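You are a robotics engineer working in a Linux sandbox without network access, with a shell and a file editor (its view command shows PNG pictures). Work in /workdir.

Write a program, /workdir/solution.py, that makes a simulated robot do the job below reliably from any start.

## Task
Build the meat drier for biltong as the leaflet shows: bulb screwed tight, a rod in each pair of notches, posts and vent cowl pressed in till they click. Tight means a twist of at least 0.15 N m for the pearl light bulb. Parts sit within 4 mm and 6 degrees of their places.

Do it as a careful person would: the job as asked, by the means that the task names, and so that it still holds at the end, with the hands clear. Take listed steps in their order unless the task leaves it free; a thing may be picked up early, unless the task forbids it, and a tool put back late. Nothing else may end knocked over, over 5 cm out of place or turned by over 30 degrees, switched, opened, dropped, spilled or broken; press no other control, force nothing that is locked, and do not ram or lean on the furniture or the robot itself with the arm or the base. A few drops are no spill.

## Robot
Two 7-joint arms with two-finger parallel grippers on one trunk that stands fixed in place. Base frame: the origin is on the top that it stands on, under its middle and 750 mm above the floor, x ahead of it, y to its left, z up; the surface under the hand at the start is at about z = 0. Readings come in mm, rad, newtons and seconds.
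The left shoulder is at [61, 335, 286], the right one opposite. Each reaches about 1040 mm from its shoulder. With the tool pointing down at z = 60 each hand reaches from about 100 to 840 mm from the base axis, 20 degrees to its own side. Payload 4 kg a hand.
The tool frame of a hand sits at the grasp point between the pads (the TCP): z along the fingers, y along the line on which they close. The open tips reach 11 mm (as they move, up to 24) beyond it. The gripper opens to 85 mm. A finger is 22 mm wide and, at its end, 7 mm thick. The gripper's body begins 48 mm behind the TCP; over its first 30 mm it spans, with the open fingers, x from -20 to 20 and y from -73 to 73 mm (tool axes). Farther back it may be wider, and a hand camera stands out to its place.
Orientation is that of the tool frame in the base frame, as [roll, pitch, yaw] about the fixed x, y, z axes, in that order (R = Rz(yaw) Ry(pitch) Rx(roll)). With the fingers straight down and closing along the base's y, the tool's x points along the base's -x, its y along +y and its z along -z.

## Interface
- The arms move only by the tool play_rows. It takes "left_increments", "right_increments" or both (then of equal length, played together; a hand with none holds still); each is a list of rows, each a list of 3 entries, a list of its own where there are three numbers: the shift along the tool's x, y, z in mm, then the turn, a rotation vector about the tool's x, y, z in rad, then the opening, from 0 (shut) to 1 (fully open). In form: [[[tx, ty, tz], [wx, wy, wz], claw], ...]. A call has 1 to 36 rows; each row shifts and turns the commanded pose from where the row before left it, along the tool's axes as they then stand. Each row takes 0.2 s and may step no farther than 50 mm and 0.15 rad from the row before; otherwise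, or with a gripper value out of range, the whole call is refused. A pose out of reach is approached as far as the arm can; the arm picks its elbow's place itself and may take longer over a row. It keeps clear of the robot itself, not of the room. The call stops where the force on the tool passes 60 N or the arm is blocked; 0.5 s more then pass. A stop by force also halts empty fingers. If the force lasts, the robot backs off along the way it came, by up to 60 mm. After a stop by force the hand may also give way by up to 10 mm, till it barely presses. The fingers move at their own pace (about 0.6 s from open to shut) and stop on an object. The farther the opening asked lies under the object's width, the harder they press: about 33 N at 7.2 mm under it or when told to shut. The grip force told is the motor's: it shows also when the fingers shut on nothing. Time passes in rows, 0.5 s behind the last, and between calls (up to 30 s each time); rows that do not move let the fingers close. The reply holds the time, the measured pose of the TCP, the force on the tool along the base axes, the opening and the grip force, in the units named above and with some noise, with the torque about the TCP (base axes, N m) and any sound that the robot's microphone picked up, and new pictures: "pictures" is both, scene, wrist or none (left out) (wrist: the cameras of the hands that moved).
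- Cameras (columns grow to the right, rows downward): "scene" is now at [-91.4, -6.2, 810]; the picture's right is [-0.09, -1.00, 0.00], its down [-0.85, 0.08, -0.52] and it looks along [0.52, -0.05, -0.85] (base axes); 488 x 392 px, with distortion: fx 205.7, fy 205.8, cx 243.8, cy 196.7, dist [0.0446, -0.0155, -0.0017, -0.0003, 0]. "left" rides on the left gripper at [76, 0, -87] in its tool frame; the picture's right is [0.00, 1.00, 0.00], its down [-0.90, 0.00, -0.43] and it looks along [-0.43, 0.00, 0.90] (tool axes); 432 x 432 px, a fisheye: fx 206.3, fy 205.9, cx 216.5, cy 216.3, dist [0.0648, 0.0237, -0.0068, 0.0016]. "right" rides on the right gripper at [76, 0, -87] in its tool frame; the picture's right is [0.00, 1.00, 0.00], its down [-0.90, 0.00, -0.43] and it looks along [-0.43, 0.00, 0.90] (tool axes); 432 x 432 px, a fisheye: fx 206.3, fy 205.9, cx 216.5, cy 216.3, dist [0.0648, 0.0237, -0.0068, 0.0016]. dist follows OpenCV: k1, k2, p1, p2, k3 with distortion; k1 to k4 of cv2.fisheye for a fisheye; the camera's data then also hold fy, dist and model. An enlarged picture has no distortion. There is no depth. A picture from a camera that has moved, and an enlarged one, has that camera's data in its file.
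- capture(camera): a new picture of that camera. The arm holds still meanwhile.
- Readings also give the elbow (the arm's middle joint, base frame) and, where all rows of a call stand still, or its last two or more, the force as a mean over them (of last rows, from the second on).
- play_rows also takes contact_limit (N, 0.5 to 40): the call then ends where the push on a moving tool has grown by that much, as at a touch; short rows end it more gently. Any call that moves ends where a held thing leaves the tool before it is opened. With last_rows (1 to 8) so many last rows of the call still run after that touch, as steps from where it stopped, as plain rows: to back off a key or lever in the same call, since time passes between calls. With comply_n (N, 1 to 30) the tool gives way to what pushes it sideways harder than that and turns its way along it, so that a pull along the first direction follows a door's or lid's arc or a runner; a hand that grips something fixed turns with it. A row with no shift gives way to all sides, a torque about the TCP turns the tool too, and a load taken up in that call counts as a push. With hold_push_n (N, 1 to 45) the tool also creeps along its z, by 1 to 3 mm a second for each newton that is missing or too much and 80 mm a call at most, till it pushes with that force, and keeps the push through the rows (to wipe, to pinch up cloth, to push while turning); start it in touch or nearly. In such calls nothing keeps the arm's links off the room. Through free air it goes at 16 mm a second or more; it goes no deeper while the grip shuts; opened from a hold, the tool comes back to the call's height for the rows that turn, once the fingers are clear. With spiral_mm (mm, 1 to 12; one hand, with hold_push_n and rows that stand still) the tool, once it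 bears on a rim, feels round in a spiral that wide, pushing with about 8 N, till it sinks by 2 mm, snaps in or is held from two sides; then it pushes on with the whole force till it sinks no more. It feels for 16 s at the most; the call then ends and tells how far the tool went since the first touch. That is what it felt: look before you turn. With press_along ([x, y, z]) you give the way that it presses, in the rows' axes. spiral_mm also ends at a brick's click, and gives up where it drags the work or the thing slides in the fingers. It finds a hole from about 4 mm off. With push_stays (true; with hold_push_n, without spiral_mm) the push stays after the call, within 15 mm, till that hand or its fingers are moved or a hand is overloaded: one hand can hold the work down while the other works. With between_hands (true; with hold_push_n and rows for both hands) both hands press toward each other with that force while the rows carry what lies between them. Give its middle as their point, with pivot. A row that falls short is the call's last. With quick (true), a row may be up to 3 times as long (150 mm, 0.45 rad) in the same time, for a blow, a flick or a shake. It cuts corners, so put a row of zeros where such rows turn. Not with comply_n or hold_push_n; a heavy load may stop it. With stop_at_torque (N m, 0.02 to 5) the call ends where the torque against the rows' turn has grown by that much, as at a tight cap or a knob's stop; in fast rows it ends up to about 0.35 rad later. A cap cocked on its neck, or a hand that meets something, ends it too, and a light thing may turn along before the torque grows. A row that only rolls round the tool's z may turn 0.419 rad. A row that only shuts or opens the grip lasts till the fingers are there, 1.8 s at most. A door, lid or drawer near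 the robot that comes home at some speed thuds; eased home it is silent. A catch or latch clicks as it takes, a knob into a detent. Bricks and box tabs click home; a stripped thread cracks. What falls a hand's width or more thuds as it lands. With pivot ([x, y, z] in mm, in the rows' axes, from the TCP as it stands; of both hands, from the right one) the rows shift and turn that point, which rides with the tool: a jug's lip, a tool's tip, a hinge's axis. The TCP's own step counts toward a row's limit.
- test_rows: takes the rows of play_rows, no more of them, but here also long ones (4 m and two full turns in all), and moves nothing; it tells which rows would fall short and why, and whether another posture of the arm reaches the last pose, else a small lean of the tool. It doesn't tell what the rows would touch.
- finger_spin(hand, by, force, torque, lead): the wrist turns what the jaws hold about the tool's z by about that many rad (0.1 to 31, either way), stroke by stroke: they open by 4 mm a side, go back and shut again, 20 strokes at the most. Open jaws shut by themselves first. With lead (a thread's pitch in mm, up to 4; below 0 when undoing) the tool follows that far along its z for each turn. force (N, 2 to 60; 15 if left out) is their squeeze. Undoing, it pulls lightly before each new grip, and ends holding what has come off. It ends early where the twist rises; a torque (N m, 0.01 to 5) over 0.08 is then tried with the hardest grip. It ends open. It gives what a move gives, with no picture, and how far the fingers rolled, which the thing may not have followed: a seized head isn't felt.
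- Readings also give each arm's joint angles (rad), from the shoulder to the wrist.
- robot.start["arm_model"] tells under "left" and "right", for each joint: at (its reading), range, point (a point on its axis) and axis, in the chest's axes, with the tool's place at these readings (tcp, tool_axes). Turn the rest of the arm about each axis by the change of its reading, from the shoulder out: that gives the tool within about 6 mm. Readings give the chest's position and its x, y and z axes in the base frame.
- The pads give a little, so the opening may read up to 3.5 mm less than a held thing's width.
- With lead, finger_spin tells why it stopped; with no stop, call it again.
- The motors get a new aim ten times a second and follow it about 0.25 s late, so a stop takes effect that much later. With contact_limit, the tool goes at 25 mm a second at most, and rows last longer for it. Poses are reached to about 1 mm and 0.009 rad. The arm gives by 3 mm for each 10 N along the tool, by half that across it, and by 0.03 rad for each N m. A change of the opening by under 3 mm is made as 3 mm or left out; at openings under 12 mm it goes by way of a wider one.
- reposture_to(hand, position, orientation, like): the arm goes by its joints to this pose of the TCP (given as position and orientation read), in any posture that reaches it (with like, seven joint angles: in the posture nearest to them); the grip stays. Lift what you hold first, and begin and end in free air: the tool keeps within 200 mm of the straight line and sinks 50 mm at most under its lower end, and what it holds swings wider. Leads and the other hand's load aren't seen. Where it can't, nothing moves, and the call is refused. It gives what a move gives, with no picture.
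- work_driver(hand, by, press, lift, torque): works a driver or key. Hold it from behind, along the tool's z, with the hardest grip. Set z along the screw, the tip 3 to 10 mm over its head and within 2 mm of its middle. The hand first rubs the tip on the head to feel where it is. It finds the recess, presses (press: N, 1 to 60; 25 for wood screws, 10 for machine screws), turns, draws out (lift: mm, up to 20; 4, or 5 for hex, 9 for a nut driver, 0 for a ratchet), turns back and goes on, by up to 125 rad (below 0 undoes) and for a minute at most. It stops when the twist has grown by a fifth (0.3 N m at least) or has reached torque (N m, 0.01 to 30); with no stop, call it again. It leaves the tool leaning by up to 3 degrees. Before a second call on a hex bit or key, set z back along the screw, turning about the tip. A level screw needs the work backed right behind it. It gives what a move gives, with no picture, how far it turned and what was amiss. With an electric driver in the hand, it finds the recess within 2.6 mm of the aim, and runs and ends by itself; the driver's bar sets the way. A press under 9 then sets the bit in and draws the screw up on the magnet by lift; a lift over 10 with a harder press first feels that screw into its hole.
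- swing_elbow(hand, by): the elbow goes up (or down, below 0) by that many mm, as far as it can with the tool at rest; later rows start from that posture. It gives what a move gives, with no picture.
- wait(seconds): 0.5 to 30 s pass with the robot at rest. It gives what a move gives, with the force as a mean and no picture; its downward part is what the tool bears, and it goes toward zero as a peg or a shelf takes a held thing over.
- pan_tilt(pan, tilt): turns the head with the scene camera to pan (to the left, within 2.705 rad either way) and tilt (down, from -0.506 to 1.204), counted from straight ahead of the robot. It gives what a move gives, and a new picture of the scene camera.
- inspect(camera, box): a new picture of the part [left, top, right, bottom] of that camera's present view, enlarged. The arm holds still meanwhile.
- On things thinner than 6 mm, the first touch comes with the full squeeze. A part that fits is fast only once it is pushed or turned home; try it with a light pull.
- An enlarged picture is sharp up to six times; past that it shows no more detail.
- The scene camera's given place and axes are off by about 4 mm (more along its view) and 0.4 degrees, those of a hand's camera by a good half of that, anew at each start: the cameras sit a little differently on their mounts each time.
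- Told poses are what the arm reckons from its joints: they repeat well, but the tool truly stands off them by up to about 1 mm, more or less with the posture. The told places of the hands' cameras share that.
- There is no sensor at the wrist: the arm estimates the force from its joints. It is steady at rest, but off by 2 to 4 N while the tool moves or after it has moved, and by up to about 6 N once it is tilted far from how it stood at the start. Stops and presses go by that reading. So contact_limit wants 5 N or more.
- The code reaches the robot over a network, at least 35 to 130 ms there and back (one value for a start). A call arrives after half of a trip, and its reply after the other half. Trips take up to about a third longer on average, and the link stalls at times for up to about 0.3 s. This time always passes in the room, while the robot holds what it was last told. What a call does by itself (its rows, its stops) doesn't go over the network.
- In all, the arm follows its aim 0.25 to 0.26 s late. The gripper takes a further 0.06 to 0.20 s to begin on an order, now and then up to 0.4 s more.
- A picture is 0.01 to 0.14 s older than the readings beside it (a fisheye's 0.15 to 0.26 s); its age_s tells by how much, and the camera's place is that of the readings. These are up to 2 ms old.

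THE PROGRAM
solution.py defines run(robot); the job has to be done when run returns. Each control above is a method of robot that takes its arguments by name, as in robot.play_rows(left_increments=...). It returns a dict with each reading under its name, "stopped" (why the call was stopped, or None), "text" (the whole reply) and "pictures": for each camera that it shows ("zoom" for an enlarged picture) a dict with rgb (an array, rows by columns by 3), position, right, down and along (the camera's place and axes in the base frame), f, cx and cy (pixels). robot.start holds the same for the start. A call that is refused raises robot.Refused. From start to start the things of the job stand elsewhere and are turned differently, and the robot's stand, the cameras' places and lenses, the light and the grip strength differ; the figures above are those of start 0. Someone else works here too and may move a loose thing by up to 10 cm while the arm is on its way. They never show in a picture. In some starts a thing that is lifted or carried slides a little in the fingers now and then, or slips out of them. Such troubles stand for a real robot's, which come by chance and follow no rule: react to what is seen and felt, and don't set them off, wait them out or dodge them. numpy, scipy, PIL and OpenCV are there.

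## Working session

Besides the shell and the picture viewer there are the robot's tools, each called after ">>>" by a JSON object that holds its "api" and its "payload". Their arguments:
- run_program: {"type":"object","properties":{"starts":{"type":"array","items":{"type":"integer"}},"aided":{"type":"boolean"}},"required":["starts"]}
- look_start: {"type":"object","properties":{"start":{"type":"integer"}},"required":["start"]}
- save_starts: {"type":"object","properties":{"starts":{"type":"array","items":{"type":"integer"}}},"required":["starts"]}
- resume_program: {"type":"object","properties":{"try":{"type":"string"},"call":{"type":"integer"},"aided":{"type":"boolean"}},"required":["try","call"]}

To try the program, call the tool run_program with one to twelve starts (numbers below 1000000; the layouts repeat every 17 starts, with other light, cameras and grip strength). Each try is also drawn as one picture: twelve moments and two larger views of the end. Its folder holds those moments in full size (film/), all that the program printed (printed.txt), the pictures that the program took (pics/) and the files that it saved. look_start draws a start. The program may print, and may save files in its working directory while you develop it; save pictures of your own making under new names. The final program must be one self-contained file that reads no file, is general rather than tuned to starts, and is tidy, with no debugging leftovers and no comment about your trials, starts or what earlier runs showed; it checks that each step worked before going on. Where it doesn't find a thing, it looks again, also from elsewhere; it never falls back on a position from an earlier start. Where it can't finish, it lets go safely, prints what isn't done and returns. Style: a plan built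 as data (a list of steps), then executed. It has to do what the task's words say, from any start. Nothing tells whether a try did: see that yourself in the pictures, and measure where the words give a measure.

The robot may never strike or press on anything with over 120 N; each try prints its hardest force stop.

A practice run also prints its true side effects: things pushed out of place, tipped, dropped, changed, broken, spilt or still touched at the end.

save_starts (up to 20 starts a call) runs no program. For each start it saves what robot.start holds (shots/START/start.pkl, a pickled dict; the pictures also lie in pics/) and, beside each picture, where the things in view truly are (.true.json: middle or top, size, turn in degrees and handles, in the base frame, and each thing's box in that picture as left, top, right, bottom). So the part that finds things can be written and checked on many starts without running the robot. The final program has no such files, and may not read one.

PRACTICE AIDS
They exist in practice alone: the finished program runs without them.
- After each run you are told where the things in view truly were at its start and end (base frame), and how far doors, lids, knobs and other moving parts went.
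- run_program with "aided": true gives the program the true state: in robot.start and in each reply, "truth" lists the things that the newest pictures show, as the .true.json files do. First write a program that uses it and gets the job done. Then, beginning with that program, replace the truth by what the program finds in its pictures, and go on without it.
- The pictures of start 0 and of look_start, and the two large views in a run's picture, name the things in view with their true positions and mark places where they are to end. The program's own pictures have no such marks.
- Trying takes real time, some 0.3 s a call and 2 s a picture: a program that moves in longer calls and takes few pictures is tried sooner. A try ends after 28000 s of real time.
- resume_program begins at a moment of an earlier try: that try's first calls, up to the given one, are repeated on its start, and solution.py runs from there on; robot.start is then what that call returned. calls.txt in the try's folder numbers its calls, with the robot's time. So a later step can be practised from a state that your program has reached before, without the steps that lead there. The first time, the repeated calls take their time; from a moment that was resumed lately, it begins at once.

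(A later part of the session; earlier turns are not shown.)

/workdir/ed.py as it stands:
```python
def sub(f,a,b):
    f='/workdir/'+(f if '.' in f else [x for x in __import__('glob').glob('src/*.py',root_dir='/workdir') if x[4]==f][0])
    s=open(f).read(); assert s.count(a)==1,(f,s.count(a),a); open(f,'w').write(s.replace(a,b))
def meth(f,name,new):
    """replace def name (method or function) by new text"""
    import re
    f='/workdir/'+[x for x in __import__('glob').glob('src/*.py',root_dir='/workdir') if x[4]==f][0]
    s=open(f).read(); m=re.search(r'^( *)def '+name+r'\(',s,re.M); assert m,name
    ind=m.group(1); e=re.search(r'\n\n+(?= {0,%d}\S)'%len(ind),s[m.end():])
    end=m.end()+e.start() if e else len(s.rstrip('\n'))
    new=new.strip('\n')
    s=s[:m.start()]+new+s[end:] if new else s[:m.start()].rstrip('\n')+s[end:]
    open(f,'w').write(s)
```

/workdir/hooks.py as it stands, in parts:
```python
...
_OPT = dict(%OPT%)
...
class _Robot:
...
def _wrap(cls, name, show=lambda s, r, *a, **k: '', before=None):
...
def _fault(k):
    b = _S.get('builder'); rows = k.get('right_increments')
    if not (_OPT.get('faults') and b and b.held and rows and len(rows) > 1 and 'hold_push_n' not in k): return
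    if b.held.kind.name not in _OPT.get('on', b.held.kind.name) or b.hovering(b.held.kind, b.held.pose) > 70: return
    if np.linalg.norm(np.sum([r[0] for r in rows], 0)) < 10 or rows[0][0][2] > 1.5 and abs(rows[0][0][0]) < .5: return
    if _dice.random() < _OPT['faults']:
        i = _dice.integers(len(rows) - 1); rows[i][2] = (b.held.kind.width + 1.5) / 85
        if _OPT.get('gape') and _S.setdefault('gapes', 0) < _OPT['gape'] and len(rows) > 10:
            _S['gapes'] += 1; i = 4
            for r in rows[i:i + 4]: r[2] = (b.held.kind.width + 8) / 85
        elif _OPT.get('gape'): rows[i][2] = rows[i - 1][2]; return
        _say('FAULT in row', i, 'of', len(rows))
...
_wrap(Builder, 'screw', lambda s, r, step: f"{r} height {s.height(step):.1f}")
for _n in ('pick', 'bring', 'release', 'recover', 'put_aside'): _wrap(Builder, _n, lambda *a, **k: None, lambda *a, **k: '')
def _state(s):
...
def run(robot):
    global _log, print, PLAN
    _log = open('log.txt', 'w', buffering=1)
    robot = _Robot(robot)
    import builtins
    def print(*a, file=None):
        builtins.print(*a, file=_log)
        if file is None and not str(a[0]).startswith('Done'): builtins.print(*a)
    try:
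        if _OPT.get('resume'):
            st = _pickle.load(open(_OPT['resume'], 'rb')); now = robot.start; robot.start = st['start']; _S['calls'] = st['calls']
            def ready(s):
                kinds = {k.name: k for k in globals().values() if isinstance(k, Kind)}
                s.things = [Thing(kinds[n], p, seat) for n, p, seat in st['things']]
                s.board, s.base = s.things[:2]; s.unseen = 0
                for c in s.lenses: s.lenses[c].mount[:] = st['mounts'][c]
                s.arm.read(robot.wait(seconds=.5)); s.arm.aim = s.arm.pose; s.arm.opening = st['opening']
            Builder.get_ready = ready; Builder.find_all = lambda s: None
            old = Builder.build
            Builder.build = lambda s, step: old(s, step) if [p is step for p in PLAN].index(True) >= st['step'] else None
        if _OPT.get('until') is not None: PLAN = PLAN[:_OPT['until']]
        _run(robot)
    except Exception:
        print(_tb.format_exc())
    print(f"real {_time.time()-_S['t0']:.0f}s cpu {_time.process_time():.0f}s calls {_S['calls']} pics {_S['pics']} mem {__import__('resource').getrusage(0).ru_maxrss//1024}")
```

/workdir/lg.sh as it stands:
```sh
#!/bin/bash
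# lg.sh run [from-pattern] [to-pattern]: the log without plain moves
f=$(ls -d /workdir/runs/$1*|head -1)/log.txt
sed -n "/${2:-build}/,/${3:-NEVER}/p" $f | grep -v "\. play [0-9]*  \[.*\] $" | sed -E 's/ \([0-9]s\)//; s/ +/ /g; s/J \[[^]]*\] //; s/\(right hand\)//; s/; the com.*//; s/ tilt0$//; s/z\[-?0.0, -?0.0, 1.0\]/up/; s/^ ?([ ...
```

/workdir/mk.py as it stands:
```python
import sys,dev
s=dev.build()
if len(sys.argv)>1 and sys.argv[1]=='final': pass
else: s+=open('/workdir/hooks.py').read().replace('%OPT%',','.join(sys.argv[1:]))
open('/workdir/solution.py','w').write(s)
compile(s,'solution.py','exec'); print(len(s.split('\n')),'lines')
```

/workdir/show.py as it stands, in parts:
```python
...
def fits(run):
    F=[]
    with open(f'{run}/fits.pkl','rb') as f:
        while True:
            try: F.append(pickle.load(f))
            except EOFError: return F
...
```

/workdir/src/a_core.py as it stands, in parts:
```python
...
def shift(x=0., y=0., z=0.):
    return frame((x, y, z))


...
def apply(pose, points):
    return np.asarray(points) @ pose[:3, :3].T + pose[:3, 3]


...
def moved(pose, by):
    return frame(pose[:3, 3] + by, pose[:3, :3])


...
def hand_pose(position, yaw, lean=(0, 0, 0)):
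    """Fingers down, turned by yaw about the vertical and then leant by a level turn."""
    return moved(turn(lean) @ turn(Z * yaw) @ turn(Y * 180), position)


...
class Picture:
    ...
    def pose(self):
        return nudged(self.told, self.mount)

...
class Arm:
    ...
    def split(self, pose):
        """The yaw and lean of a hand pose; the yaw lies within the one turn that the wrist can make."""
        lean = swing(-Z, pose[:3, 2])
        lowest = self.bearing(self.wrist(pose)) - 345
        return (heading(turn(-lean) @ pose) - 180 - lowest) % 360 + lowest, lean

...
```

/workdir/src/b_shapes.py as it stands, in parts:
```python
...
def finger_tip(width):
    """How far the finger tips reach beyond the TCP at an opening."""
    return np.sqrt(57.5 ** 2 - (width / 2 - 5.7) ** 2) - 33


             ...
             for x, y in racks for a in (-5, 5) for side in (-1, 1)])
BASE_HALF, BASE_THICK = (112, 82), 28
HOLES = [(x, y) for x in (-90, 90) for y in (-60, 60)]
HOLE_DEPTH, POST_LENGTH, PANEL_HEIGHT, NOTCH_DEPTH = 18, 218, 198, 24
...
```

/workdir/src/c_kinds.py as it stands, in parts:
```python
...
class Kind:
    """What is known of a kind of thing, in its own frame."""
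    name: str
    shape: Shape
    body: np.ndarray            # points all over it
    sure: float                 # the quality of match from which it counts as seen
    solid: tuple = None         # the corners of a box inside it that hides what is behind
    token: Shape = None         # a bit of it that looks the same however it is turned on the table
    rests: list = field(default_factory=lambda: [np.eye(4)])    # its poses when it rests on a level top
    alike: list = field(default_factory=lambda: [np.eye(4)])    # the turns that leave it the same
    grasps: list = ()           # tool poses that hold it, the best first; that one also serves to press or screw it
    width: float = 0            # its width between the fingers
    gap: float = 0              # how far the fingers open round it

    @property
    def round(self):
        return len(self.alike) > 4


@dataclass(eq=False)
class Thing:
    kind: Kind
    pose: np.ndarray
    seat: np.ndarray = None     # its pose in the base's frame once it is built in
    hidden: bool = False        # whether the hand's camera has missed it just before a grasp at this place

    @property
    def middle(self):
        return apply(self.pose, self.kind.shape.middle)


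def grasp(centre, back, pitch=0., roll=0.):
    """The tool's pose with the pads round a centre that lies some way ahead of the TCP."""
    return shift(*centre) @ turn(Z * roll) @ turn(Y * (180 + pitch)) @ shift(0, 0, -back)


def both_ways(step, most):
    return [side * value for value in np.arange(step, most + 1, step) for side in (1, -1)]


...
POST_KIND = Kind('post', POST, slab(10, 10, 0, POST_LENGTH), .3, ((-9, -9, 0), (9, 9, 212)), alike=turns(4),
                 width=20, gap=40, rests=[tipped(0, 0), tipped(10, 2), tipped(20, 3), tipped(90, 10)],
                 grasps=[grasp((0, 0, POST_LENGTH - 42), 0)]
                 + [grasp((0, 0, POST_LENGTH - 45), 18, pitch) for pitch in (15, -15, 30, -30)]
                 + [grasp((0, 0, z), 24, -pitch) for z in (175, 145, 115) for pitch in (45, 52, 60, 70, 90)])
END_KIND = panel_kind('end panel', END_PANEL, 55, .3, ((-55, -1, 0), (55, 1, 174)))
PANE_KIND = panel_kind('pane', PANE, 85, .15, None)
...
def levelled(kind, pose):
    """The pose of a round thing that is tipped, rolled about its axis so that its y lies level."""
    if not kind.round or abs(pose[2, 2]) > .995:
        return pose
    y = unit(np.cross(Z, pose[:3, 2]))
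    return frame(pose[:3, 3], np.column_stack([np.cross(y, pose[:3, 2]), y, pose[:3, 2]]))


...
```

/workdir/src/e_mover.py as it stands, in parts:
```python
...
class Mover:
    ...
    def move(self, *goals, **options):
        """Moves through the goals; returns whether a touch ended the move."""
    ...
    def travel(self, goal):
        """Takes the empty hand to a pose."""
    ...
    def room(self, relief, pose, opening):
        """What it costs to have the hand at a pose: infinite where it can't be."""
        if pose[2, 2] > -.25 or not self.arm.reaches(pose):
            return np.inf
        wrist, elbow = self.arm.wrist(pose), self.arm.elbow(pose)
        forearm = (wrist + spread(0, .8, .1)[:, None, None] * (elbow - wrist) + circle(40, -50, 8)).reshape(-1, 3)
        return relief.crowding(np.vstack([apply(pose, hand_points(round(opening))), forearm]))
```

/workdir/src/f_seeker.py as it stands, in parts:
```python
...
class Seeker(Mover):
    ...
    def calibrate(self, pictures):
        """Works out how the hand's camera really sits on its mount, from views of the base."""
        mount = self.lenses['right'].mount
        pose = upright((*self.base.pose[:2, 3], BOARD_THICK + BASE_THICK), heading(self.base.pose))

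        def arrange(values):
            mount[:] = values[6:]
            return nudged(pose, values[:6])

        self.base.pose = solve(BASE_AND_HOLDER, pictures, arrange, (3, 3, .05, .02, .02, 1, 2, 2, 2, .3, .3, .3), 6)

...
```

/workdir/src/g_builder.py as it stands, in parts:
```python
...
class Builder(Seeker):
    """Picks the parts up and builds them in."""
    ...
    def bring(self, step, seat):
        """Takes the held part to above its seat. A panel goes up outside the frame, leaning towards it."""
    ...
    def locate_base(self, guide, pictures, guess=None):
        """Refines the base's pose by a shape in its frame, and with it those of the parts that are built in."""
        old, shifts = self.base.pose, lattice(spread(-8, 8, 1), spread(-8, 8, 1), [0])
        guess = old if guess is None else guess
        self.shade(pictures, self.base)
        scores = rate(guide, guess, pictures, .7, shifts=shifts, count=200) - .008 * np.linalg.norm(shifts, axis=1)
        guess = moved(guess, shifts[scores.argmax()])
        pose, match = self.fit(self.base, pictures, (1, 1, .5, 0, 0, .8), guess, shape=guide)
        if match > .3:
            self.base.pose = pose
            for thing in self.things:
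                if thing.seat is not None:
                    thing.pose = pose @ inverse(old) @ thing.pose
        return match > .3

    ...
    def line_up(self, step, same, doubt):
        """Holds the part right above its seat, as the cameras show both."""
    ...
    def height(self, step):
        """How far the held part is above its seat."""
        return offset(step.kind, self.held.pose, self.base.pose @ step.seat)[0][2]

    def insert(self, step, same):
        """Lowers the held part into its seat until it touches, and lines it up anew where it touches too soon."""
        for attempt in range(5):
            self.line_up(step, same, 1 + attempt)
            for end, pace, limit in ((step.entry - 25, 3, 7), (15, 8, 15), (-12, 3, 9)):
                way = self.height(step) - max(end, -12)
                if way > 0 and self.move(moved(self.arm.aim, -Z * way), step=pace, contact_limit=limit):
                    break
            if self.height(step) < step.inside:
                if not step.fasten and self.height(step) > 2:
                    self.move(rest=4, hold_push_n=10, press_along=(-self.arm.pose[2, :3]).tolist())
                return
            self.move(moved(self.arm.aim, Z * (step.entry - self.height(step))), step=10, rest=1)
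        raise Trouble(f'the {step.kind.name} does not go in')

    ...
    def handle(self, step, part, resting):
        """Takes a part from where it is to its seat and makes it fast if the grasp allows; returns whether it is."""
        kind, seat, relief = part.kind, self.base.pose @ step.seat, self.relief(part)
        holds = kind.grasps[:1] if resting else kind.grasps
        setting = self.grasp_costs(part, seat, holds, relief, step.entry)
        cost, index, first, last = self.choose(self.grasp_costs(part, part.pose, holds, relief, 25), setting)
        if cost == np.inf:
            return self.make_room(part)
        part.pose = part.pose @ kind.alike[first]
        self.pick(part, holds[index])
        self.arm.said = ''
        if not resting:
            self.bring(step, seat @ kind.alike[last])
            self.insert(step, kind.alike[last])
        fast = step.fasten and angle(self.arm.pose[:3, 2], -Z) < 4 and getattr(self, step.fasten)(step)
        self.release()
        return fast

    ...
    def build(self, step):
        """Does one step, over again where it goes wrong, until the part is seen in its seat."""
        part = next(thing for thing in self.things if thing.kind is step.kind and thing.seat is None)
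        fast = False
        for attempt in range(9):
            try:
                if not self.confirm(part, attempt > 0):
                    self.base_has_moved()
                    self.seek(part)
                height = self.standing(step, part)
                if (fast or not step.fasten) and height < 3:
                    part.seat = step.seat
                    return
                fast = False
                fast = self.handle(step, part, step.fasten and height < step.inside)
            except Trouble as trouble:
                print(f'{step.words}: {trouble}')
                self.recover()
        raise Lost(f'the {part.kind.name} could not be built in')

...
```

```bash
cd /workdir; ./lg.sh 033_start34 | cut -c1-150 | head -120 | grep -v "^[0-9]* \. play.*cl': 20"
```

```text
111 > build ==================== 2 press in post 1 real 91s
115 < fit #0 POST q0.65 [ 232.2 -124. 12.1] z[-0.01, -0.0, 1.0] h0.3 ERR[0.6 0.3 0.1]
115 < choose [0.1, 0.0, 0.0, 0.0]
115 > pick 
118 < fit #1 POST q0.45 [ 232. -124.4 12.4] z[-0.01, -0.0, 1.0] h0.1 ERR[0.7 0.2 0.4]
120 . play 13 {'cl': 10} [ 230.2 -124.7 188.3] w40.0 F [1, 0, 0] 
121 > bring 
122 . play 3 {'cl': 10} [ 230.2 -124.4 226. ] w20.0 F [0, 1, -3] 
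124 < fit #2 POST q0.74 [ 229.9 -124.5 50.3] up h0.0 ERR[ 0.2 -0.6 1.3]
124 < fit #3 POST q0.75 [ 229.7 -124.5 52.7] up h-0.0 ERR[ 0.2 -0.6 3.7]
124 < fit #4 POST q0.74 [ 229.8 -124.6 50.1] up h0.0 ERR[ 0.2 -0.6 1.1]
124 < look_at_grip check_grip grip [ 2.8 -0.4 175.7] [ 0.1 0.8 -0. ] ERR[ 0.2 -0.6 1.3]
124 FAULT in row 4 of 15
125 . play 15 {'cl': 10} [ 190.4 -118.9 225.4] w20.0 F [1, 1, -1] stopped in row 4 : TOUCH
126 . play 5 {'cl': 15} [ 225.2 -119.1 232.4] w20.0 F [1, 1, -2] 
128 < fit #5 POST q0.40 [ 220.4 -119.5 56. ] z[0.03, 0.0, 1.0] h0.5 ERR[ 3.7 -0.2 36. ] tilt10
128 < fit #6 POST q0.66 [ 202.1 -119.4 21.8] z[0.17, 0.0, 0.99] h0.6 ERR[ 0.4 -0.2 0.2] tilt10
128 < fit #7 POST q0.66 [ 202.1 -119.5 21.9] z[0.17, 0.0, 0.99] h0.3 ERR[ 0.4 -0.3 0.3] tilt10
128 < look_at_grip check_grip SLID grip [ 26.4 0.1 210.2] [ 0. 10.8 -0. ] ERR[ 0.4 -0.2 0.2] tilt10
129 . play 3 {'cl': 10} [ 225.5 -119.1 260.5] w20.0 F [-1, 3, -2] 
131 < fit #8 POST q0.59 [ 201.9 -118.2 50.4] z[0.17, -0.01, 0.98] h0.6 ERR[-0.1 -0.6 0.7] tilt10
131 < fit #9 POST q0.58 [ 201.9 -118.3 50.4] z[0.17, -0.0, 0.98] h0.5 ERR[-0.1 -0.6 0.7] tilt10
131 < fit #10 POST q0.59 [ 202. -118.2 50.4] z[0.17, -0.01, 0.98] h0.7 ERR[-0. -0.5 0.7] tilt10
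131 < look_at_grip check_grip grip [ 26.5 -0.1 209.7] [-0.1 10.9 -0.1] ERR[-0.1 -0.6 0.7] tilt10
132 . play 16 {'cl': 10} [134.5 -85.7 262.7] w20.0 F [1, 2, -1] 
134 < fit #11 POST q0.59 [148.5 -86.1 51.2] up h-0.5 ERR[-0. 0.5 1.2]
134 < fit #12 POST q0.59 [148.5 -86.1 51.2] up h-0.5 ERR[-0. 0.5 1.2]
134 < fit #13 POST q0.59 [148.5 -86.1 51.2] up h-0.5 ERR[-0. 0.5 1.2]
134 < look_at_grip check_grip grip [ 26.2 0. 210.3] [ 0. 10.7 -0. ] ERR[-0. 0.5 1.2]
135 . play 19 {'cl': 10} [-104.2 4.9 255.7] w20.0 F [2, 0, -2] 
135 > insert 
137 < fit #14 BASE q0.74 [ 0.1 66.3 39.7] up h-0.7 ERR[-0.3 0.7 13.7]
139 < fit #15 POST q0.60 [-89.6 4.7 44.9] z[-0.01, 0.0, 1.0] h-0.4 ERR[-0.6 -0.1 0.9]
139 < fit #16 POST q0.60 [-89.6 4.7 45.2] z[-0.01, 0.0, 1.0] h-0.4 ERR[-0.8 -0.1 1.1]
139 < fit #17 POST q0.61 [-89.6 4.7 45. ] z[-0.01, 0.0, 1.0] h-0.3 ERR[-0.6 -0.1 1. ]
139 < look_at_grip check_grip grip [ 25.4 0.2 209.7] [-0.1 10.3 -0.1] ERR[-0.6 -0.1 0.9]
142 . play 9 {'cl': 7} [-104.4 6.1 235.3] w20.0 F [1, 2, 4] 
143 . play 5 {'cl': 9} [-104.4 6.9 233.6] w20.0 F [-1, 2, -2] stopped in row 4 : TOUCH
143 < insert height 1.0
143 > release 
149 < fit #18 POST q0.75 [-92.9 8. 21.8] z[0.01, -0.0, 1.0] h-0.4 ERR[-1.8 -0. -0.2]
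149 < fit #19 POST q0.64 [-88.8 6.1 12.3] z[-0.03, 0.01, 1.0] h0.0 ERR[-1.9 0. -9.8]
149 < fit #20 BASE q0.86 [-0.2 66.2 39.4] up h-0.7 ERR[-0.6 0.6 13.4]
149 < fit #21 POST q0.76 [-92.1 7.7 21.7] z[0.01, -0.0, 1.0] h-0.5 ERR[-1.4 -0.2 -0.3]
149 < fit #22 POST q0.66 [-88.3 5.8 27.1] up h-0.8 ERR[ 1.7 -1.7 5.1]
149 < standing 0.3
149 < choose [0.0, 0.0, 0.0, 0.0]
149 > pick 
152 < fit #23 POST q0.51 [-91.6 7.2 21.9] z[0.01, 0.0, 1.0] h-0.5 ERR[-0.7 -0.4 -0.1]
156 . play 13 {'cl': 10} [-90.4 7.6 198. ] w40.3 F [0, 2, -2] 
158 . play 9 {'hold_push_n': 25} [-91.1 7.4 195. ] w20.0 F [-5, 0, 25] 
158 < press False height -2.5
158 > release 
164 < fit #24 POST q0.75 [-92.1 7.7 21.8] z[0.01, -0.0, 1.0] h-0.1 ERR[-1.3 -0.2 -0.2]
164 < fit #25 POST q0.62 [-93.1 8.2 12.1] z[0.03, -0.01, 1.0] h-0.3 ERR[ 0.5 -1. -10. ]
164 < fit #26 BASE q0.84 [-0. 66.2 39.3] up h-0.7 ERR[-0.4 0.5 13.3]
164 < fit #27 POST q0.75 [-91.1 7.3 21.7] up h-0.6 ERR[-0.8 -0.4 -0.3]
164 < fit #28 POST q0.66 [-90.2 6.8 26.3] z[0.01, -0.0, 1.0] h-0.7 ERR[ 0.8 -1.1 4.3]
164 < standing 0.5
164 < choose [0.0, 0.0, 0.0, 0.0]
164 > pick 
167 < fit #29 POST q0.51 [-91. 7.4 22.1] up h-0.4 ERR[-0.5 -0.2 0.1]
170 . play 13 {'cl': 10} [-91. 7.1 197.5] w40.3 F [1, 2, -1] 
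172 . play 9 {'hold_push_n': 25} [-91.5 7.1 194.9] w20.0 F [-5, 0, 25] 
172 < press False height -1.9
172 > release 
178 < fit #30 POST q0.77 [-89.4 6.5 21.8] z[-0.01, 0.0, 1.0] h-0.3 ERR[-0.1 -0.7 -0.2]
178 < fit #31 POST q0.65 [-88.3 5.9 12.2] z[-0.03, 0.02, 1.0] h-0.2 ERR[-1.7 0.1 -9.8]
178 < fit #32 BASE q0.85 [-0.2 66.4 39.1] up h-0.7 ERR[-0.7 0.7 13.1]
178 < fit #33 POST q0.75 [-91. 7.3 21.7] up h-0.6 ERR[-0.9 -0.3 -0.3]
178 < fit #34 POST q0.66 [-90.3 7. 26.9] z[0.01, -0.0, 1.0] h-0.5 ERR[ 0.7 -1. 4.9]
178 < standing 0.6
178 < choose [0.0, 0.0, 0.0, 0.0]
178 > pick 
181 < fit #35 POST q0.48 [-91.2 7.3 22. ] up h-0.4 ERR[-0.7 -0.3 0. ]
183 . play 13 {'cl': 10} [-90.1 7.6 197. ] w40.3 F [2, 0, -1] 
185 . play 9 {'hold_push_n': 25} [-90.4 6.9 194.4] w20.0 F [-6, -1, 25] 
185 < press False height -1.7
185 > release 
191 < fit #36 POST q0.77 [-89.5 6.5 22. ] z[-0.01, 0.0, 1.0] h-0.2 ERR[-0.1 -0.8 -0. ]
191 < fit #37 POST q0.63 [-87.5 5.5 12.3] z[-0.04, 0.02, 1.0] h0.3 ERR[-1.3 -0.2 -9.8]
191 < fit #38 BASE q0.85 [-0.2 66.2 39.1] up h-0.7 ERR[-0.6 0.5 13.1]
191 < fit #39 POST q0.76 [-91.4 7.4 21.8] up h-0.7 ERR[-1.1 -0.3 -0.2]
191 < fit #40 POST q0.69 [-88.9 6.2 26.7] up h-0.6 ERR[ 1.3 -1.4 4.7]
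191 < standing 0.7
191 < choose [0.0, 0.0, 0.0, 0.0]
191 > pick 
194 < fit #41 POST q0.50 [-91.2 7.2 22.1] up h-0.4 ERR[-0.7 -0.3 0.1]
197 . play 13 {'cl': 10} [-90.9 7.6 197.4] w40.3 F [1, 0, 1] 
199 . play 9 {'hold_push_n': 25} [-91.6 6.9 194.7] w20.0 F [-4, -1, 24] 
199 < press False height -1.6
199 > release 
205 < fit #42 POST q0.76 [-89.5 6.6 22. ] z[-0.01, 0.0, 1.0] h-0.4 ERR[-0.1 -0.8 -0. ]
205 < fit #43 POST q0.64 [-88.3 5.9 12.3] z[-0.03, 0.02, 1.0] h-0.0 ERR[-1.5 -0.1 -9.8]
205 < fit #44 BASE q0.84 [-0.1 66.3 39.2] up h-0.7 ERR[-0.5 0.7 13.2]
205 < fit #45 POST q0.74 [-90.7 7.1 22. ] up h-0.7 ERR[-0.7 -0.5 -0. ]
205 < fit #46 POST q0.68 [-89.8 6.7 27. ] z[0.01, -0.0, 1.0] h-0.7 ERR[ 1. -1.3 5. ]
205 < standing 0.8
205 < choose [0.0, 0.0, 0.0, 0.0]
205 > pick 
208 < fit #47 POST q0.50 [-91. 7. 22.1] up h-0.6 ERR[-0.5 -0.6 0.1]
211 . play 13 {'cl': 10} [-90.4 8.1 197.5] w40.3 F [0, 0, -1] 
213 . play 9 {'hold_push_n': 25} [-91.3 7. 194.9] w20.0 F [-4, -1, 25] 
213 < press False height -1.5
213 > release 
219 < fit #48 POST q0.76 [-89. 6.1 21.7] z[-0.01, 0.0, 1.0] h0.1 ERR[ 0.8 -0.3 -0.4]
219 < fit #49 POST q0.61 [-92.7 7.7 12.2] z[0.03, -0.01, 1.0] h0.1 ERR[ 1. -0.4 -9.9]
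219 < fit #50 BASE q0.85 [-0.3 66.1 38.9] up h-0.7 ERR[-0.7 0.5 12.9]
219 < fit #51 POST q0.75 [-91.1 7. 21.5] up h-0.6 ERR[-0.3 0.1 -0.5]
219 < fit #52 POST q0.69 [-90.1 6.5 25.9] z[0.01, -0.0, 1.0] h-0.6 ERR[ 1.3 -0.6 3.9]
219 < standing 0.6
219 < choose [0.0, 0.0, 0.0, 0.0]
219 > pick 
```

```bash
cd /workdir; grep -n "heard" runs/033_start34/log.txt | sed -E 's/J \[[^]]*\]//' | cut -c1-220; echo; grep -h "heard" runs/031_start3[46]/log.txt | sed -E 's/J \[[^]]*\]//; s/ +/ /g' | cut -c1-150 | head -12; grep -h "< press" runs/031_*/log.txt | awk '{print $5,$7}' | sort | uniq -c | sort -k3 -n | awk '{printf "%s %s x%s; ", $2,$3,$1}'; echo; grep -h -B12 "< press" runs/031_*/log.txt | grep "< insert" | awk '{printf "%s ", $6}'
```

```text
49: 143  331.4    . play 5 {'contact_limit': 9} [-104.4    6.9  233.6] w20.0 F [-1, 2, -2]  stopped in row 4 (right hand): TOUCH; the commanded pose now lies on the row's line, as fa heard: snap

 137 336.2 . play 9 {'hold_push_n': 25} [-91.1 6.6 195. ] w20.0 F [-6, -2, 24] heard: snap
 169 417.4 . play 9 {'hold_push_n': 25} [-89.9 127. 195.4] w20.0 F [-3, 1, 22] heard: snap
 204 497.1 . play 9 {'hold_push_n': 25} [ 89.4 4. 195.9] w20.0 F [-2, -2, 23] heard: snap
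 236 575.4 . play 9 {'hold_push_n': 25} [ 91.1 124.1 195.1] w20.0 F [-5, -1, 25] heard: snap
 587 1362.8 . play 9 {'hold_push_n': 25} [ -1.3 62.6 277.6] w55.7 F [-1, 1, 16] heard: snap
 148 367.9 . play 9 {'hold_push_n': 25} [-91. 5.2 198.8] w20.1 F [-4, 0, 23] heard: snap
 180 452.4 . play 9 {'hold_push_n': 25} [-89.1 125.6 197.6] w20.1 F [-6, -2, 23] heard: snap
 213 529.9 . play 9 {'hold_push_n': 25} [ 89.9 3.7 198.4] w20.1 F [-3, -3, 22] heard: snap
 245 610.4 . play 9 {'hold_push_n': 25} [ 90.4 124.5 197.6] w20.1 F [-5, -2, 26] heard: snap
 601 1426.0 . play 9 {'hold_push_n': 25} [ -0.4 63.7 286.8] w55.6 F [-5, -3, 23] heard: snap
True -13.7 x1; True -10.5 x1; True -8.3 x1; True -4.5 x1; True -4.4 x1; False -4.2 x1; True -2.7 x1; True -2.6 x1; True -2.4 x2; True -2.2 x1; True -2.0 x1; True -1.9 x1; True -1.7 x1; True -1.5 x1; True -1.4 x1; True -1.3 x1; True -1.2 x3; True -1.1 x1; True -1.0 x1; True -0.7 x3; True -0.5 x1; True -0.2 x3; True -0.1 x2; True 0.1 x1; True 0.5 x1; True 0.6 x1; True 0.7 x1; True 1.0 x1; True 1.2 x4; True 1.3 x1; True 1.4 x1; True 1.6 x1; True 2.0 x1; True 2.1 x1; True 2.4 x1; 
2.9 2.6 2.1 2.3 1.3 2.9 2.7 2.2 2.2 1.1 -3.2 2.9 1.2 3.4 1.5 1.4 2.1 1.2 3.0 1.4 2.6 0.1 0.4 1.6 0.5 1.9 2.4 2.5 0.9 2.4 2.8 3.3 4.8 0.9 1.7 3.5 2.2 2.3 3.6 3.6 2.9 0.3 0.9 1.4 
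```

```bash
cd /workdir; f=$(grep -l "< press False" runs/031_*/log.txt); echo $f; grep -B12 -A22 "< press False" $f | grep -v "cl.*: 20" | sed -E 's/J \[[^]]*\]//; s/ +/ /g' | cut -c1-150; grep -l "press True height -1[03]" runs/031_*/log.txt
```

```text
runs/031_start37/log.txt
 632 1437.5 > insert 
 634 1437.5 < fit #353 TOP q0.40 [-0.7 64.9 40. ] z[-0.0, 0.0, 1.0] h-0.1 ERR[ 0.2 -0.7 14. ] tilt0 (0s)
 636 1437.5 < fit #354 COWL q0.61 [ -0.9 65.8 270.8] z[0.0, 0.0, 1.0] h0.2 ERR[-0.6 -0.5 0.8] tilt0 (0s)
 636 1437.5 < fit #355 COWL q0.61 [ -0.9 65.8 270.9] z[0.0, 0.0, 1.0] h0.3 ERR[-0.6 -0.5 0.9] tilt0 (0s)
 636 1437.5 < fit #356 COWL q0.61 [ -0.9 65.7 270.9] z[0.0, 0.0, 1.0] h0.2 ERR[-0.6 -0.6 0.9] tilt0 (0s)
 636 1437.5 < look_at_grip check_grip grip [ 0.2 -0.6 32.5] [ 0.1 0.5 -0. ] ERR[-0.6 -0.5 0.8] tilt0 (1s)
 637 1441.8 . play 2 {'contact_limit': 20} [ -1.1 66.3 303.4] w55.1 F [2, -1, 1] 
 638 1443.0 . play 2 [ -1.1 64.8 304.3] w55.1 F [1, -1, 1] 
 639 1444.3 . play 2 [ -0.3 65.5 304.3] w55.1 F [1, 0, 1] 
 640 1446.8 . play 9 {'contact_limit': 7} [ -0.9 65.3 288.5] w55.1 F [1, -1, 3] stopped in row 8 (right hand): TOUCH; the commanded pose now lies on t
 640 1446.8 < insert height 1.5 (1s)
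 641 1449.9 . play 9 {'hold_push_n': 25} [ -1.1 64.8 282.8] w54.7 F [-1, -3, 26] 
 641 1449.9 < press False height -4.2 (0s)
 641 1449.9 > release 
 642 1451.7 . play 1 [ -1.1 65.1 282.9] w76.0 F [2, 0, 1] 
 643 1452.9 . play 2 [ -0.4 66. 295.7] w76.0 F [3, 0, 1] 
 644 1457.7 . play 18 [122.2 49.2 396. ] w76.0 F [1, -1, 0] 
 646 1461.2 . play 9 [ 16.3 82.2 444.2] w76.0 F [1, -1, -1] 
 647 1461.2 < fit #357 COWL q0.67 [ -0.4 64.6 254.9] z[-0.01, -0.0, 1.0] h3.6 ERR[-0.2 -0.3 -0.1] tilt0 (0s)
 647 1461.2 < fit #358 COWL q0.00 [-1. 64.3 12. ] z[-0.0, 0.0, 1.0] h0.1 ERR[ -0.7 -0.6 -243. ] tilt0 (0s)
 647 1461.2 < fit #359 TOP q0.19 [-1.5 64.9 40.3] z[-0.0, 0.0, 1.0] h0.1 ERR[-0.5 -0.7 14.3] tilt0 (0s)
 647 1461.2 < fit #360 COWL q0.67 [ -0.4 64.6 254.9] z[-0.0, -0.0, 1.0] h-0.1 ERR[-0.2 -0.4 -0.1] tilt0 (0s)
 647 1461.2 < fit #361 COWL q0.67 [ -0.4 64.5 254.9] z[-0.0, 0.0, 1.0] h0.1 ERR[-0.2 -0.4 -0.1] tilt0 (0s)
 647 1461.2 < standing 0.4 (0s)
 647 1461.2 < choose [0.0, 0.0, 0.0, 0.0] (0s)
 647 1461.2 > pick 
 648 1464.8 . play 8 [ -0.7 64.8 313.3] w76.0 F [2, -1, -1] 
 649 1466.1 . play 2 [ -0.8 64.8 313.2] w76.0 F [2, -2, 0] 
 650 1466.1 < fit #362 COWL q0.66 [ -0.1 64.6 255.6] z[-0.0, 0.0, 1.0] h-0.1 ERR[ 0.1 -0.3 0.6] tilt0 (0s)
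 651 1468.0 . play 2 {'contact_limit': 20} [ -0.8 64.8 313.3] w76.0 F [2, -1, 0] 
 652 1470.1 . play 5 {'contact_limit': 10} [ -0.5 64.7 287.7] w76.0 F [1, 0, 0] 
 653 1471.8 . play 1 [ -0.6 64.8 287.9] w54.7 F [1, -1, 0] 
 654 1474.5 . play 9 {'hold_push_n': 25} [ -0.9 65.1 273.1] w54.7 F [-1, -3, 16] heard: snap
 654 1474.5 < press True height -13.7 (0s)
 654 1474.5 > release 
runs/031_start34/log.txt
runs/031_start37/log.txt
```

```bash
cd /workdir; python3 - <<'E'
from ed import *
meth('g','press','''
    @property
    def clicked(self):
        return 'snap' in self.arm.said or 'click' in self.arm.said

    def press(self, step):
        self.move(rest=9, hold_push_n=25)
        return self.clicked

    def push_home(self, part):
        """Presses on a part's top with the shut fingers; returns whether it has clicked."""
        top = apply(part.pose, Z * part.kind.body[:, 2].max())
        relief, now = self.relief(part), self.arm.split(self.arm.aim)[0]
        above = min((hand_pose(top + Z * (finger_tip(0) + 12), now + yaw) for yaw in [0] + both_ways(45, 180)),
                    key=lambda pose: self.room(relief, moved(pose, -Z * 20), 0))
        self.move(opening=0, rest=1)
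        self.travel(above)
        if self.move(moved(above, -Z * 20), step=3, contact_limit=7):
            self.move(rest=9, hold_push_n=35)
        self.move(above, step=15)
        return self.clicked
''')
sub('g',"""        self.arm.said = ''
        if not resting:
            self.bring(step, seat @ kind.alike[last])
            self.insert""","""        if not resting:
            self.bring(step, seat @ kind.alike[last])
            self.insert""")
sub('g',"""        for attempt in range(5):
            self.line_up(step, same, 1 + attempt)
""","""        for attempt in range(5):
            self.line_up(step, same, 1 + attempt)
            self.arm.said = ''
""")
sub('g',"""            if self.height(step) < step.inside:
""","""            if self.height(step) < step.inside or step.fasten == 'press' and self.clicked:
""")
sub('g',"""                fast = False
                fast = self.handle(step, part, step.fasten and height < step.inside)
""","""                fast, resting = False, step.fasten and height < step.inside
                if resting and step.fasten == 'press':
                    fast = self.push_home(part)
                else:
                    fast = self.handle(step, part, resting)
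""")
sub('g',"""        fast = False
        for attempt in range(9):""","""        fast, self.arm.said = False, ''
        for attempt in range(9):""")
sub('g',"""        guess = old if guess is None else guess
""","""        guess = old if guess is None else guess
        guess = moved(guess, Z * (BASE_LEVEL - guess[2, 3]))
""")
sub('b',"""BASE_HALF, BASE_THICK = (112, 82), 28
""","""BASE_HALF, BASE_THICK, BASE_LEVEL = (112, 82), 28, 40
""")
sub('f',"BOARD_THICK + BASE_THICK), heading","BASE_LEVEL), heading")
sub('hooks.py',"""_S['gapes'] += 1; i = 4
            for r in rows[i:i + 4]: r[2] = (b.held.kind.width + 8) / 85""","""_S['gapes'] += 1; i = _OPT.get('row', 4)
            for r in rows[i:i + 4]: r[2] = (b.held.kind.width + 12) / 85""")
sub('hooks.py',"""for _n in ('pick',""","""_wrap(Builder, 'push_home', lambda s, r, p: f"{r}", lambda *a: '')
if _OPT.get('nopress'): Builder.press = lambda s, step: False
for _n in ('pick',""")
E
grep -h -A1 "hold_push_n': 25" runs/031_*/log.txt | grep -A1 "w5[45]" | sed -E 's/J \[[^]]*\]//; s/ +/ /g' | grep -v "^--" | paste - - | cut -c30-150
python3 mk.py "resume='/workdir/runs/031_start34/state02.pkl'" until=4 faults=1 gape=1 row=2 nopress=1 "on='post'"
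```

```text
ush_n': 25} [ -1.3 62.6 277.6] w55.7 F [-1, 1, 16] heard: snap	 587 1362.8 < press True height -10.5 (0s)
ush_n': 25} [ -0.4 63.7 286.8] w55.6 F [-5, -3, 23] heard: snap	 601 1426.0 < press True height -0.7 (0s)
ush_n': 25} [ -1.1 64.8 282.8] w54.7 F [-1, -3, 26] 	 641 1449.9 < press False height -4.2 (0s)
ush_n': 25} [ -0.9 65.1 273.1] w54.7 F [-1, -3, 16] heard: snap	 654 1474.5 < press True height -13.7 (0s)
ush_n': 25} [ -0.4 66.1 286.9] w55.8 F [-7, -3, 25] heard: snap	 724 1596.1 < press True height -0.2 (0s)
ush_n': 25} [ 0.1 63.4 286.2] w55.9 F [-6, -1, 24] heard: snap	 664 1567.7 < press True height -1.0 (0s)
1818 lines
```

>>> {"api": "resume_program", "payload": {"try": "031_start34", "call": 110, "aided": true}}

```text
start 34: the program ran to its end; ended at 424 s after 71 calls; force stops 0; side effects: none; picture: runs/034_start34/film.png
truly, at the start (base frame, mm): bulb guard middle [598.0, -371.0, 59.0], turned 135.0 degrees; end panel middle [285.0, 19.0, 111.0], turned 135.0 degrees; clear side pane middle [203.0, 101.0, 111.0], turned 135.0 degrees; end panel middle [246.0, 58.0, 111.0], turned 135.0 degrees; clear side pane middle [161.0, 143.0, 111.0], turned 135.0 degrees; hanging rod middle [527.0, -52.0, 28.0], turned 135.0 degrees; hanging rod middle [557.0, -22.0, 28.0], turned 135.0 degrees; hanging rod middle [587.0, 7.0, 28.0], turned 135.0 degrees; drier lid middle [775.0, -280.0, 29.0], turned 153.0 degrees; pearl light bulb middle [527.0, -314.0, 47.0], turned 135.0 degrees; corner post middle [410.0, 156.0, 121.0], turned 135.0 degrees; corner post middle [370.0, 195.0, 121.0], turned 135.0 degrees; corner post middle [331.0, 235.0, 121.0], turned 135.0 degrees; corner post middle [291.0, 274.0, 121.0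], turned 135.0 degrees; vent cowl middle [699.0, -482.0, 28.0], turned 77.0 degrees; meat drier leaflet middle [421.0, -469.0, 133.0], turned 127.0 degrees
truly, at the end (base frame, mm): bulb guard middle [438.0, -142.0, 87.0], turned 137.0 degrees; end panel middle [285.0, 19.0, 111.0], turned 135.0 degrees; clear side pane middle [203.0, 101.0, 111.0], turned 135.0 degrees; end panel middle [246.0, 58.0, 111.0], turned 135.0 degrees; clear side pane middle [161.0, 143.0, 111.0], turned 135.0 degrees; hanging rod middle [541.0, -50.0, 23.0], turned 143.0 degrees; hanging rod middle [557.0, -22.0, 28.0], turned 135.0 degrees; hanging rod middle [587.0, 7.0, 28.0], turned 135.0 degrees; drier lid middle [775.0, -280.0, 29.0], turned 153.0 degrees; corner post middle [460.0, -17.0, 22.0], turned 125.0 degrees; corner post middle [370.0, 195.0, 121.0], turned 135.0 degrees; corner post middle [331.0, 235.0, 121.0], turned 135.0 degrees; corner post middle [291.0, 274.0, 121.0], turned 135.0 degrees; vent cowl middle [699.0, -482.0, 28.0], turned 77.0 degrees; drier base middle [438.0, -141.0, 40.0], turned 134.0 degrees; drier board middle [484.0, -95.0, 18.0], turned 135.0 degrees
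press in post 1: the post slipped out of the fingers
press in post 1: the hand has no room at the post
press in post 1: the hand has no room at the post
press in post 1: the hand has no room at the post
press in post 1: the hand has no room at the post
press in post 1: the hand has no room at the post
press in post 1: the hand has no room at the post
press in post 1: the hand has no room at the post
press in post 1: the hand has no room at the post
Stopped, because the post could not be built in. Not done: press in post 1; press in post 2
real 91s cpu 26s calls 181 pics 27 mem 238
```

```bash
cd /workdir; ./lg.sh 034_start34 | cut -c1-150 | grep -v "^[0-9]* \. play.*cl': 20" | sed -n 12,50p; python3 - <<'E'
from show import *
F=fits('/workdir/runs/034_start34'); print(len(F))
E
python3 show.py 034_start34 -1
```

```text
127 < look_at_grip check_grip grip [ -0.3 0.3 174.9] [-0. -0.1 0. ] ERR[ 0.1 -0.7 1.4]
127 FAULT in row 2 of 15
128 MOVED hanging rod [ 0.4 -60.2 28. ] -> [ -8.1 -71.6 23. ]
128 . play 15 {'cl': 10} [155.9 -73.6 228.8] w11.5 F [1, 3, -2] 
press in post 1: the post slipped out of the fingers
128 > recover 
129 . play 6 {'cl': 15} [155.6 -73.8 289. ] w11.5 F [1, 1, 0] 
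133 < fit #5 POST q0.15 [156.6 -66.5 49.9] z[-0.01, -0.04, 1.0] h-0.6 ERR[-131.1 53.4 37.8]
133 < fit #6 POST q0.15 [155.8 -64.9 12. ] z[-0.03, 0.01, 1.0] h-0.2 ERR[ 79.8 -25.8 98.9] tilt90
134 < fit #7 BASE q0.82 [-0.6 65.4 39.6] up h-0.7 ERR[-1.1 -0.2 13.6]
134 < fit #8 BASE q0.82 [-0.6 65.4 39.6] up h-0.7 ERR[-1. -0.2 13.6]
134 < fit #9 BASE q0.45 [32.7 65. 39.6] up h-0.6 ERR[32.2 -0.7 13.6]
134 > seek post
140 < fit #10 POST q0.36 [ 286.9 -118.3 37.8] z[0.01, -0.0, 1.0] h19.6 ERR[ 1.6 5. 25.8]
140 < fit #11 POST q0.40 [ 339.1 -114.3 11.6] z[-0.02, 0.04, 1.0] h-253.5 ERR[-5.1 14.5 -0.5]
140 < fit #12 POST q0.28 [ 294.4 -136.6 12.1] z[-0.02, -0.01, 1.0] h-245.6 ERR[ 5.9 -14.1 0. ]
140 < fit #13 POST q0.31 [278.6 18.2 10.4] z[-0.07, -0.02, 1.0] h-176.5 ERR[-15. 139.5 -1.9]
140 < fit #14 POST q0.20 [ 63.2 -44.1 12.1] z[-0.03, 0.01, 1.0] h-156.4 ERR[-12.1 -5.4 99. ] tilt90
140 < fit #15 POST q0.66 [ 286.1 -124.3 12.3] up h-90.4 ERR[-0.2 -0.6 0.3]
140 < fit #16 POST q0.38 [ 332.1 -124.2 9.2] z[0.14, -0.05, 0.99] h-36.0 ERR[ 5.9 -4.7 -4. ]
140 < fit #17 POST q0.21 [ 65.2 -24.5 11.7] z[-0.09, -0.04, 1.0] h-165.7 ERR[-16.8 8.3 98.2] tilt90
140 < fit #18 POST q0.34 [ 278.2 -122.6 37.5] z[0.2, -0.04, 0.98] h0.6 ERR[13.8 -3. 23.2]
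140 < fit #19 POST q0.18 [ 59.8 -45.9 15.5] z[-0.13, -0.15, 0.98] h-153.0 ERR[-26.9 -24.5 100.3] tilt90
140 < fit #20 POST q0.27 [ 78.6 -43.8 12.9] z[-0.28, -0.02, 0.96] h-171.5 ERR[-24.6 -7.9 95.5] tilt90
140 < fit #21 POST q0.36 [ 51.6 -37.3 13.7] z[-0.33, -0.07, 0.94] h-177.2 ERR[-57. -7.8 94.2] tilt90
140 < fit #22 POST q0.33 [ 330.8 -118. 12. ] z[0.21, -0.16, 0.96] h-45.7 ERR[ 11.9 -10.9 -3.9]
140 < fit #23 POST q0.35 [ 277.6 -122.6 36.1] z[0.34, -0.06, 0.94] h-0.0 ERR[-27. -5. 17.3]
140 < fit #24 POST q0.41 [274.5 21.5 14.4] z[0.03, 0.31, 0.95] h-283.0 ERR[ -8.2 179.1 -3. ]
140 < fit #25 POST q0.80 [180.5 -34.7 22.9] z[-1.0, -0.02, 0.0] h-263.9 ERR[-1. 0.2 1.3] tilt90
140 < fit #26 POST q0.58 [150.7 -45.7 18. ] z[-0.98, 0.19, 0.04] h-154.1 ERR[-28.9 12.3 -0. ] tilt90
140 < fit #27 POST q0.59 [116.3 -42.3 24.9] z[-0.98, 0.18, 0.01] h-252.8 ERR[-63.4 15.2 3.5] tilt90
140 < fit #28 POST q0.55 [ 92.4 -57.9 21.8] z[-0.98, -0.19, -0.04] h-308.3 ERR[-87.1 -40.9 -4.1] tilt90
140 < fit #29 POST q0.62 [ 100.3 -159. 25. ] z[-1.0, 0.0, -0.02] h-292.7 ERR[ -81.3 -121.1 1.2] tilt90
140 < detect post 12 [180.5 -34.7 22.9] z[-1.0, -0.02, 0.0] h-263.9 ERR[-1. 0.2 1.3] tilt90 (14s)
144 < fit #30 POST q0.88 [180.6 -35. 21.4] z[-1.0, -0.02, 0.01] h-204.3 ERR[-0.9 -0.1 0.2] tilt90
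144 < fit #31 POST q0.88 [180.6 -35. 22.2] z[-1.0, -0.02, 0.01] h-209.4 ERR[-0.9 -0.1 0.7] tilt90
144 < seek (16s)
144 < choose [inf, 0.0, 0.0, 0.0]
144 > put_aside 
46
```

View /workdir/v/a.png

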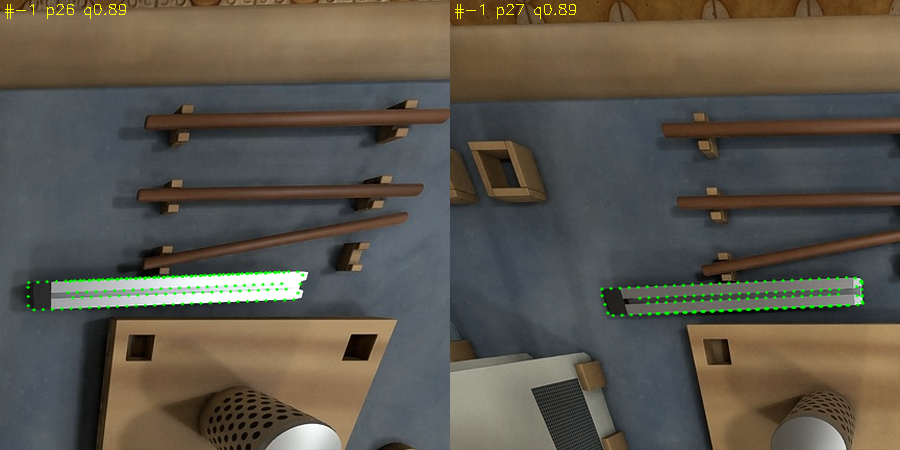

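```bash
cd /workdir; python3 - <<'E'
from ed import *
sub('c','''    """The pose of a round thing that is tipped, rolled about its axis so that its y lies level."""
    if not kind.round or abs(pose[2, 2]) > .995:''','''    """The pose of a round thing that is tipped or a post that lies, rolled about its axis so that its y is level."""
    if len(kind.alike) < 4 or abs(pose[2, 2]) > (.995 if kind.round else .5):''')
sub('c',"""for pitch in (45, 52, 60, 70, 90)])""","""for pitch in (45, 52, 60, 70, 90)]
                 + [grasp((0, 0, z), 24, -90) for z in (85, 55, 30)])""")
sub('hooks.py',"""            Builder.get_ready = ready""","""                if _OPT.get('lying'): next(t for t in s.things if t.kind is POST_KIND).pose = _B @ shift(156, -66, 49)
            Builder.get_ready = ready""")
E
python3 mk.py "resume='/workdir/runs/031_start34/state02.pkl'" until=4 nopress=1 lying=1; sed -n 126,131p runs/034_start34/calls.txt
```

```text
1820 lines
126 297.9 s inspect
127 298.0 s inspect
128 306.2 s play_rows
129 309.2 s play_rows
130 315.6 s play_rows
131 315.7 s inspect
```

>>> {"api": "resume_program", "payload": {"try": "034_start34", "call": 129, "aided": true}}

```text
start 34: the program ran to its end; ended at 593 s after 141 calls; force stops 0; side effects: none; picture: runs/035_start34/film.png
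truly, at the start (base frame, mm): bulb guard middle [598.0, -371.0, 59.0], turned 135.0 degrees; end panel middle [285.0, 19.0, 111.0], turned 135.0 degrees; clear side pane middle [203.0, 101.0, 111.0], turned 135.0 degrees; end panel middle [246.0, 58.0, 111.0], turned 135.0 degrees; clear side pane middle [161.0, 143.0, 111.0], turned 135.0 degrees; hanging rod middle [527.0, -52.0, 28.0], turned 135.0 degrees; hanging rod middle [557.0, -22.0, 28.0], turned 135.0 degrees; hanging rod middle [587.0, 7.0, 28.0], turned 135.0 degrees; drier lid middle [775.0, -280.0, 29.0], turned 153.0 degrees; pearl light bulb middle [527.0, -314.0, 47.0], turned 135.0 degrees; corner post middle [410.0, 156.0, 121.0], turned 135.0 degrees; corner post middle [370.0, 195.0, 121.0], turned 135.0 degrees; corner post middle [331.0, 235.0, 121.0], turned 135.0 degrees; corner post middle [291.0, 274.0, 121.0], turned 135.0 degrees; vent cowl middle [699.0, -482.0, 28.0], turned 77.0 degrees; meat drier leaflet middle [421.0, -469.0, 133.0], turned 127.0 degrees
truly, at the end (base frame, mm): bulb guard middle [438.0, -142.0, 87.0], turned 137.0 degrees; end panel middle [281.0, 24.0, 111.0], turned 135.0 degrees; clear side pane middle [203.0, 101.0, 111.0], turned 135.0 degrees; end panel middle [246.0, 58.0, 111.0], turned 135.0 degrees; clear side pane middle [161.0, 143.0, 111.0], turned 135.0 degrees; hanging rod middle [541.0, -50.0, 23.0], turned 143.0 degrees; hanging rod middle [557.0, -22.0, 28.0], turned 135.0 degrees; hanging rod middle [587.0, 7.0, 28.0], turned 135.0 degrees; drier lid middle [775.0, -280.0, 29.0], turned 153.0 degrees; corner post middle [543.0, -164.0, 131.0], turned -46.0 degrees; corner post middle [458.0, -248.0, 131.0], turned 134.0 degrees;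 corner post middle [331.0, 235.0, 121.0], turned 135.0 degrees; corner post middle [291.0, 274.0, 121.0], turned 135.0 degrees; vent cowl middle [699.0, -482.0, 28.0], turned 77.0 degrees; meat drier leaflet middle [421.0, -469.0, 133.0], turned 127.0 degrees
real 226s cpu 35s calls 251 pics 54 mem 234
```

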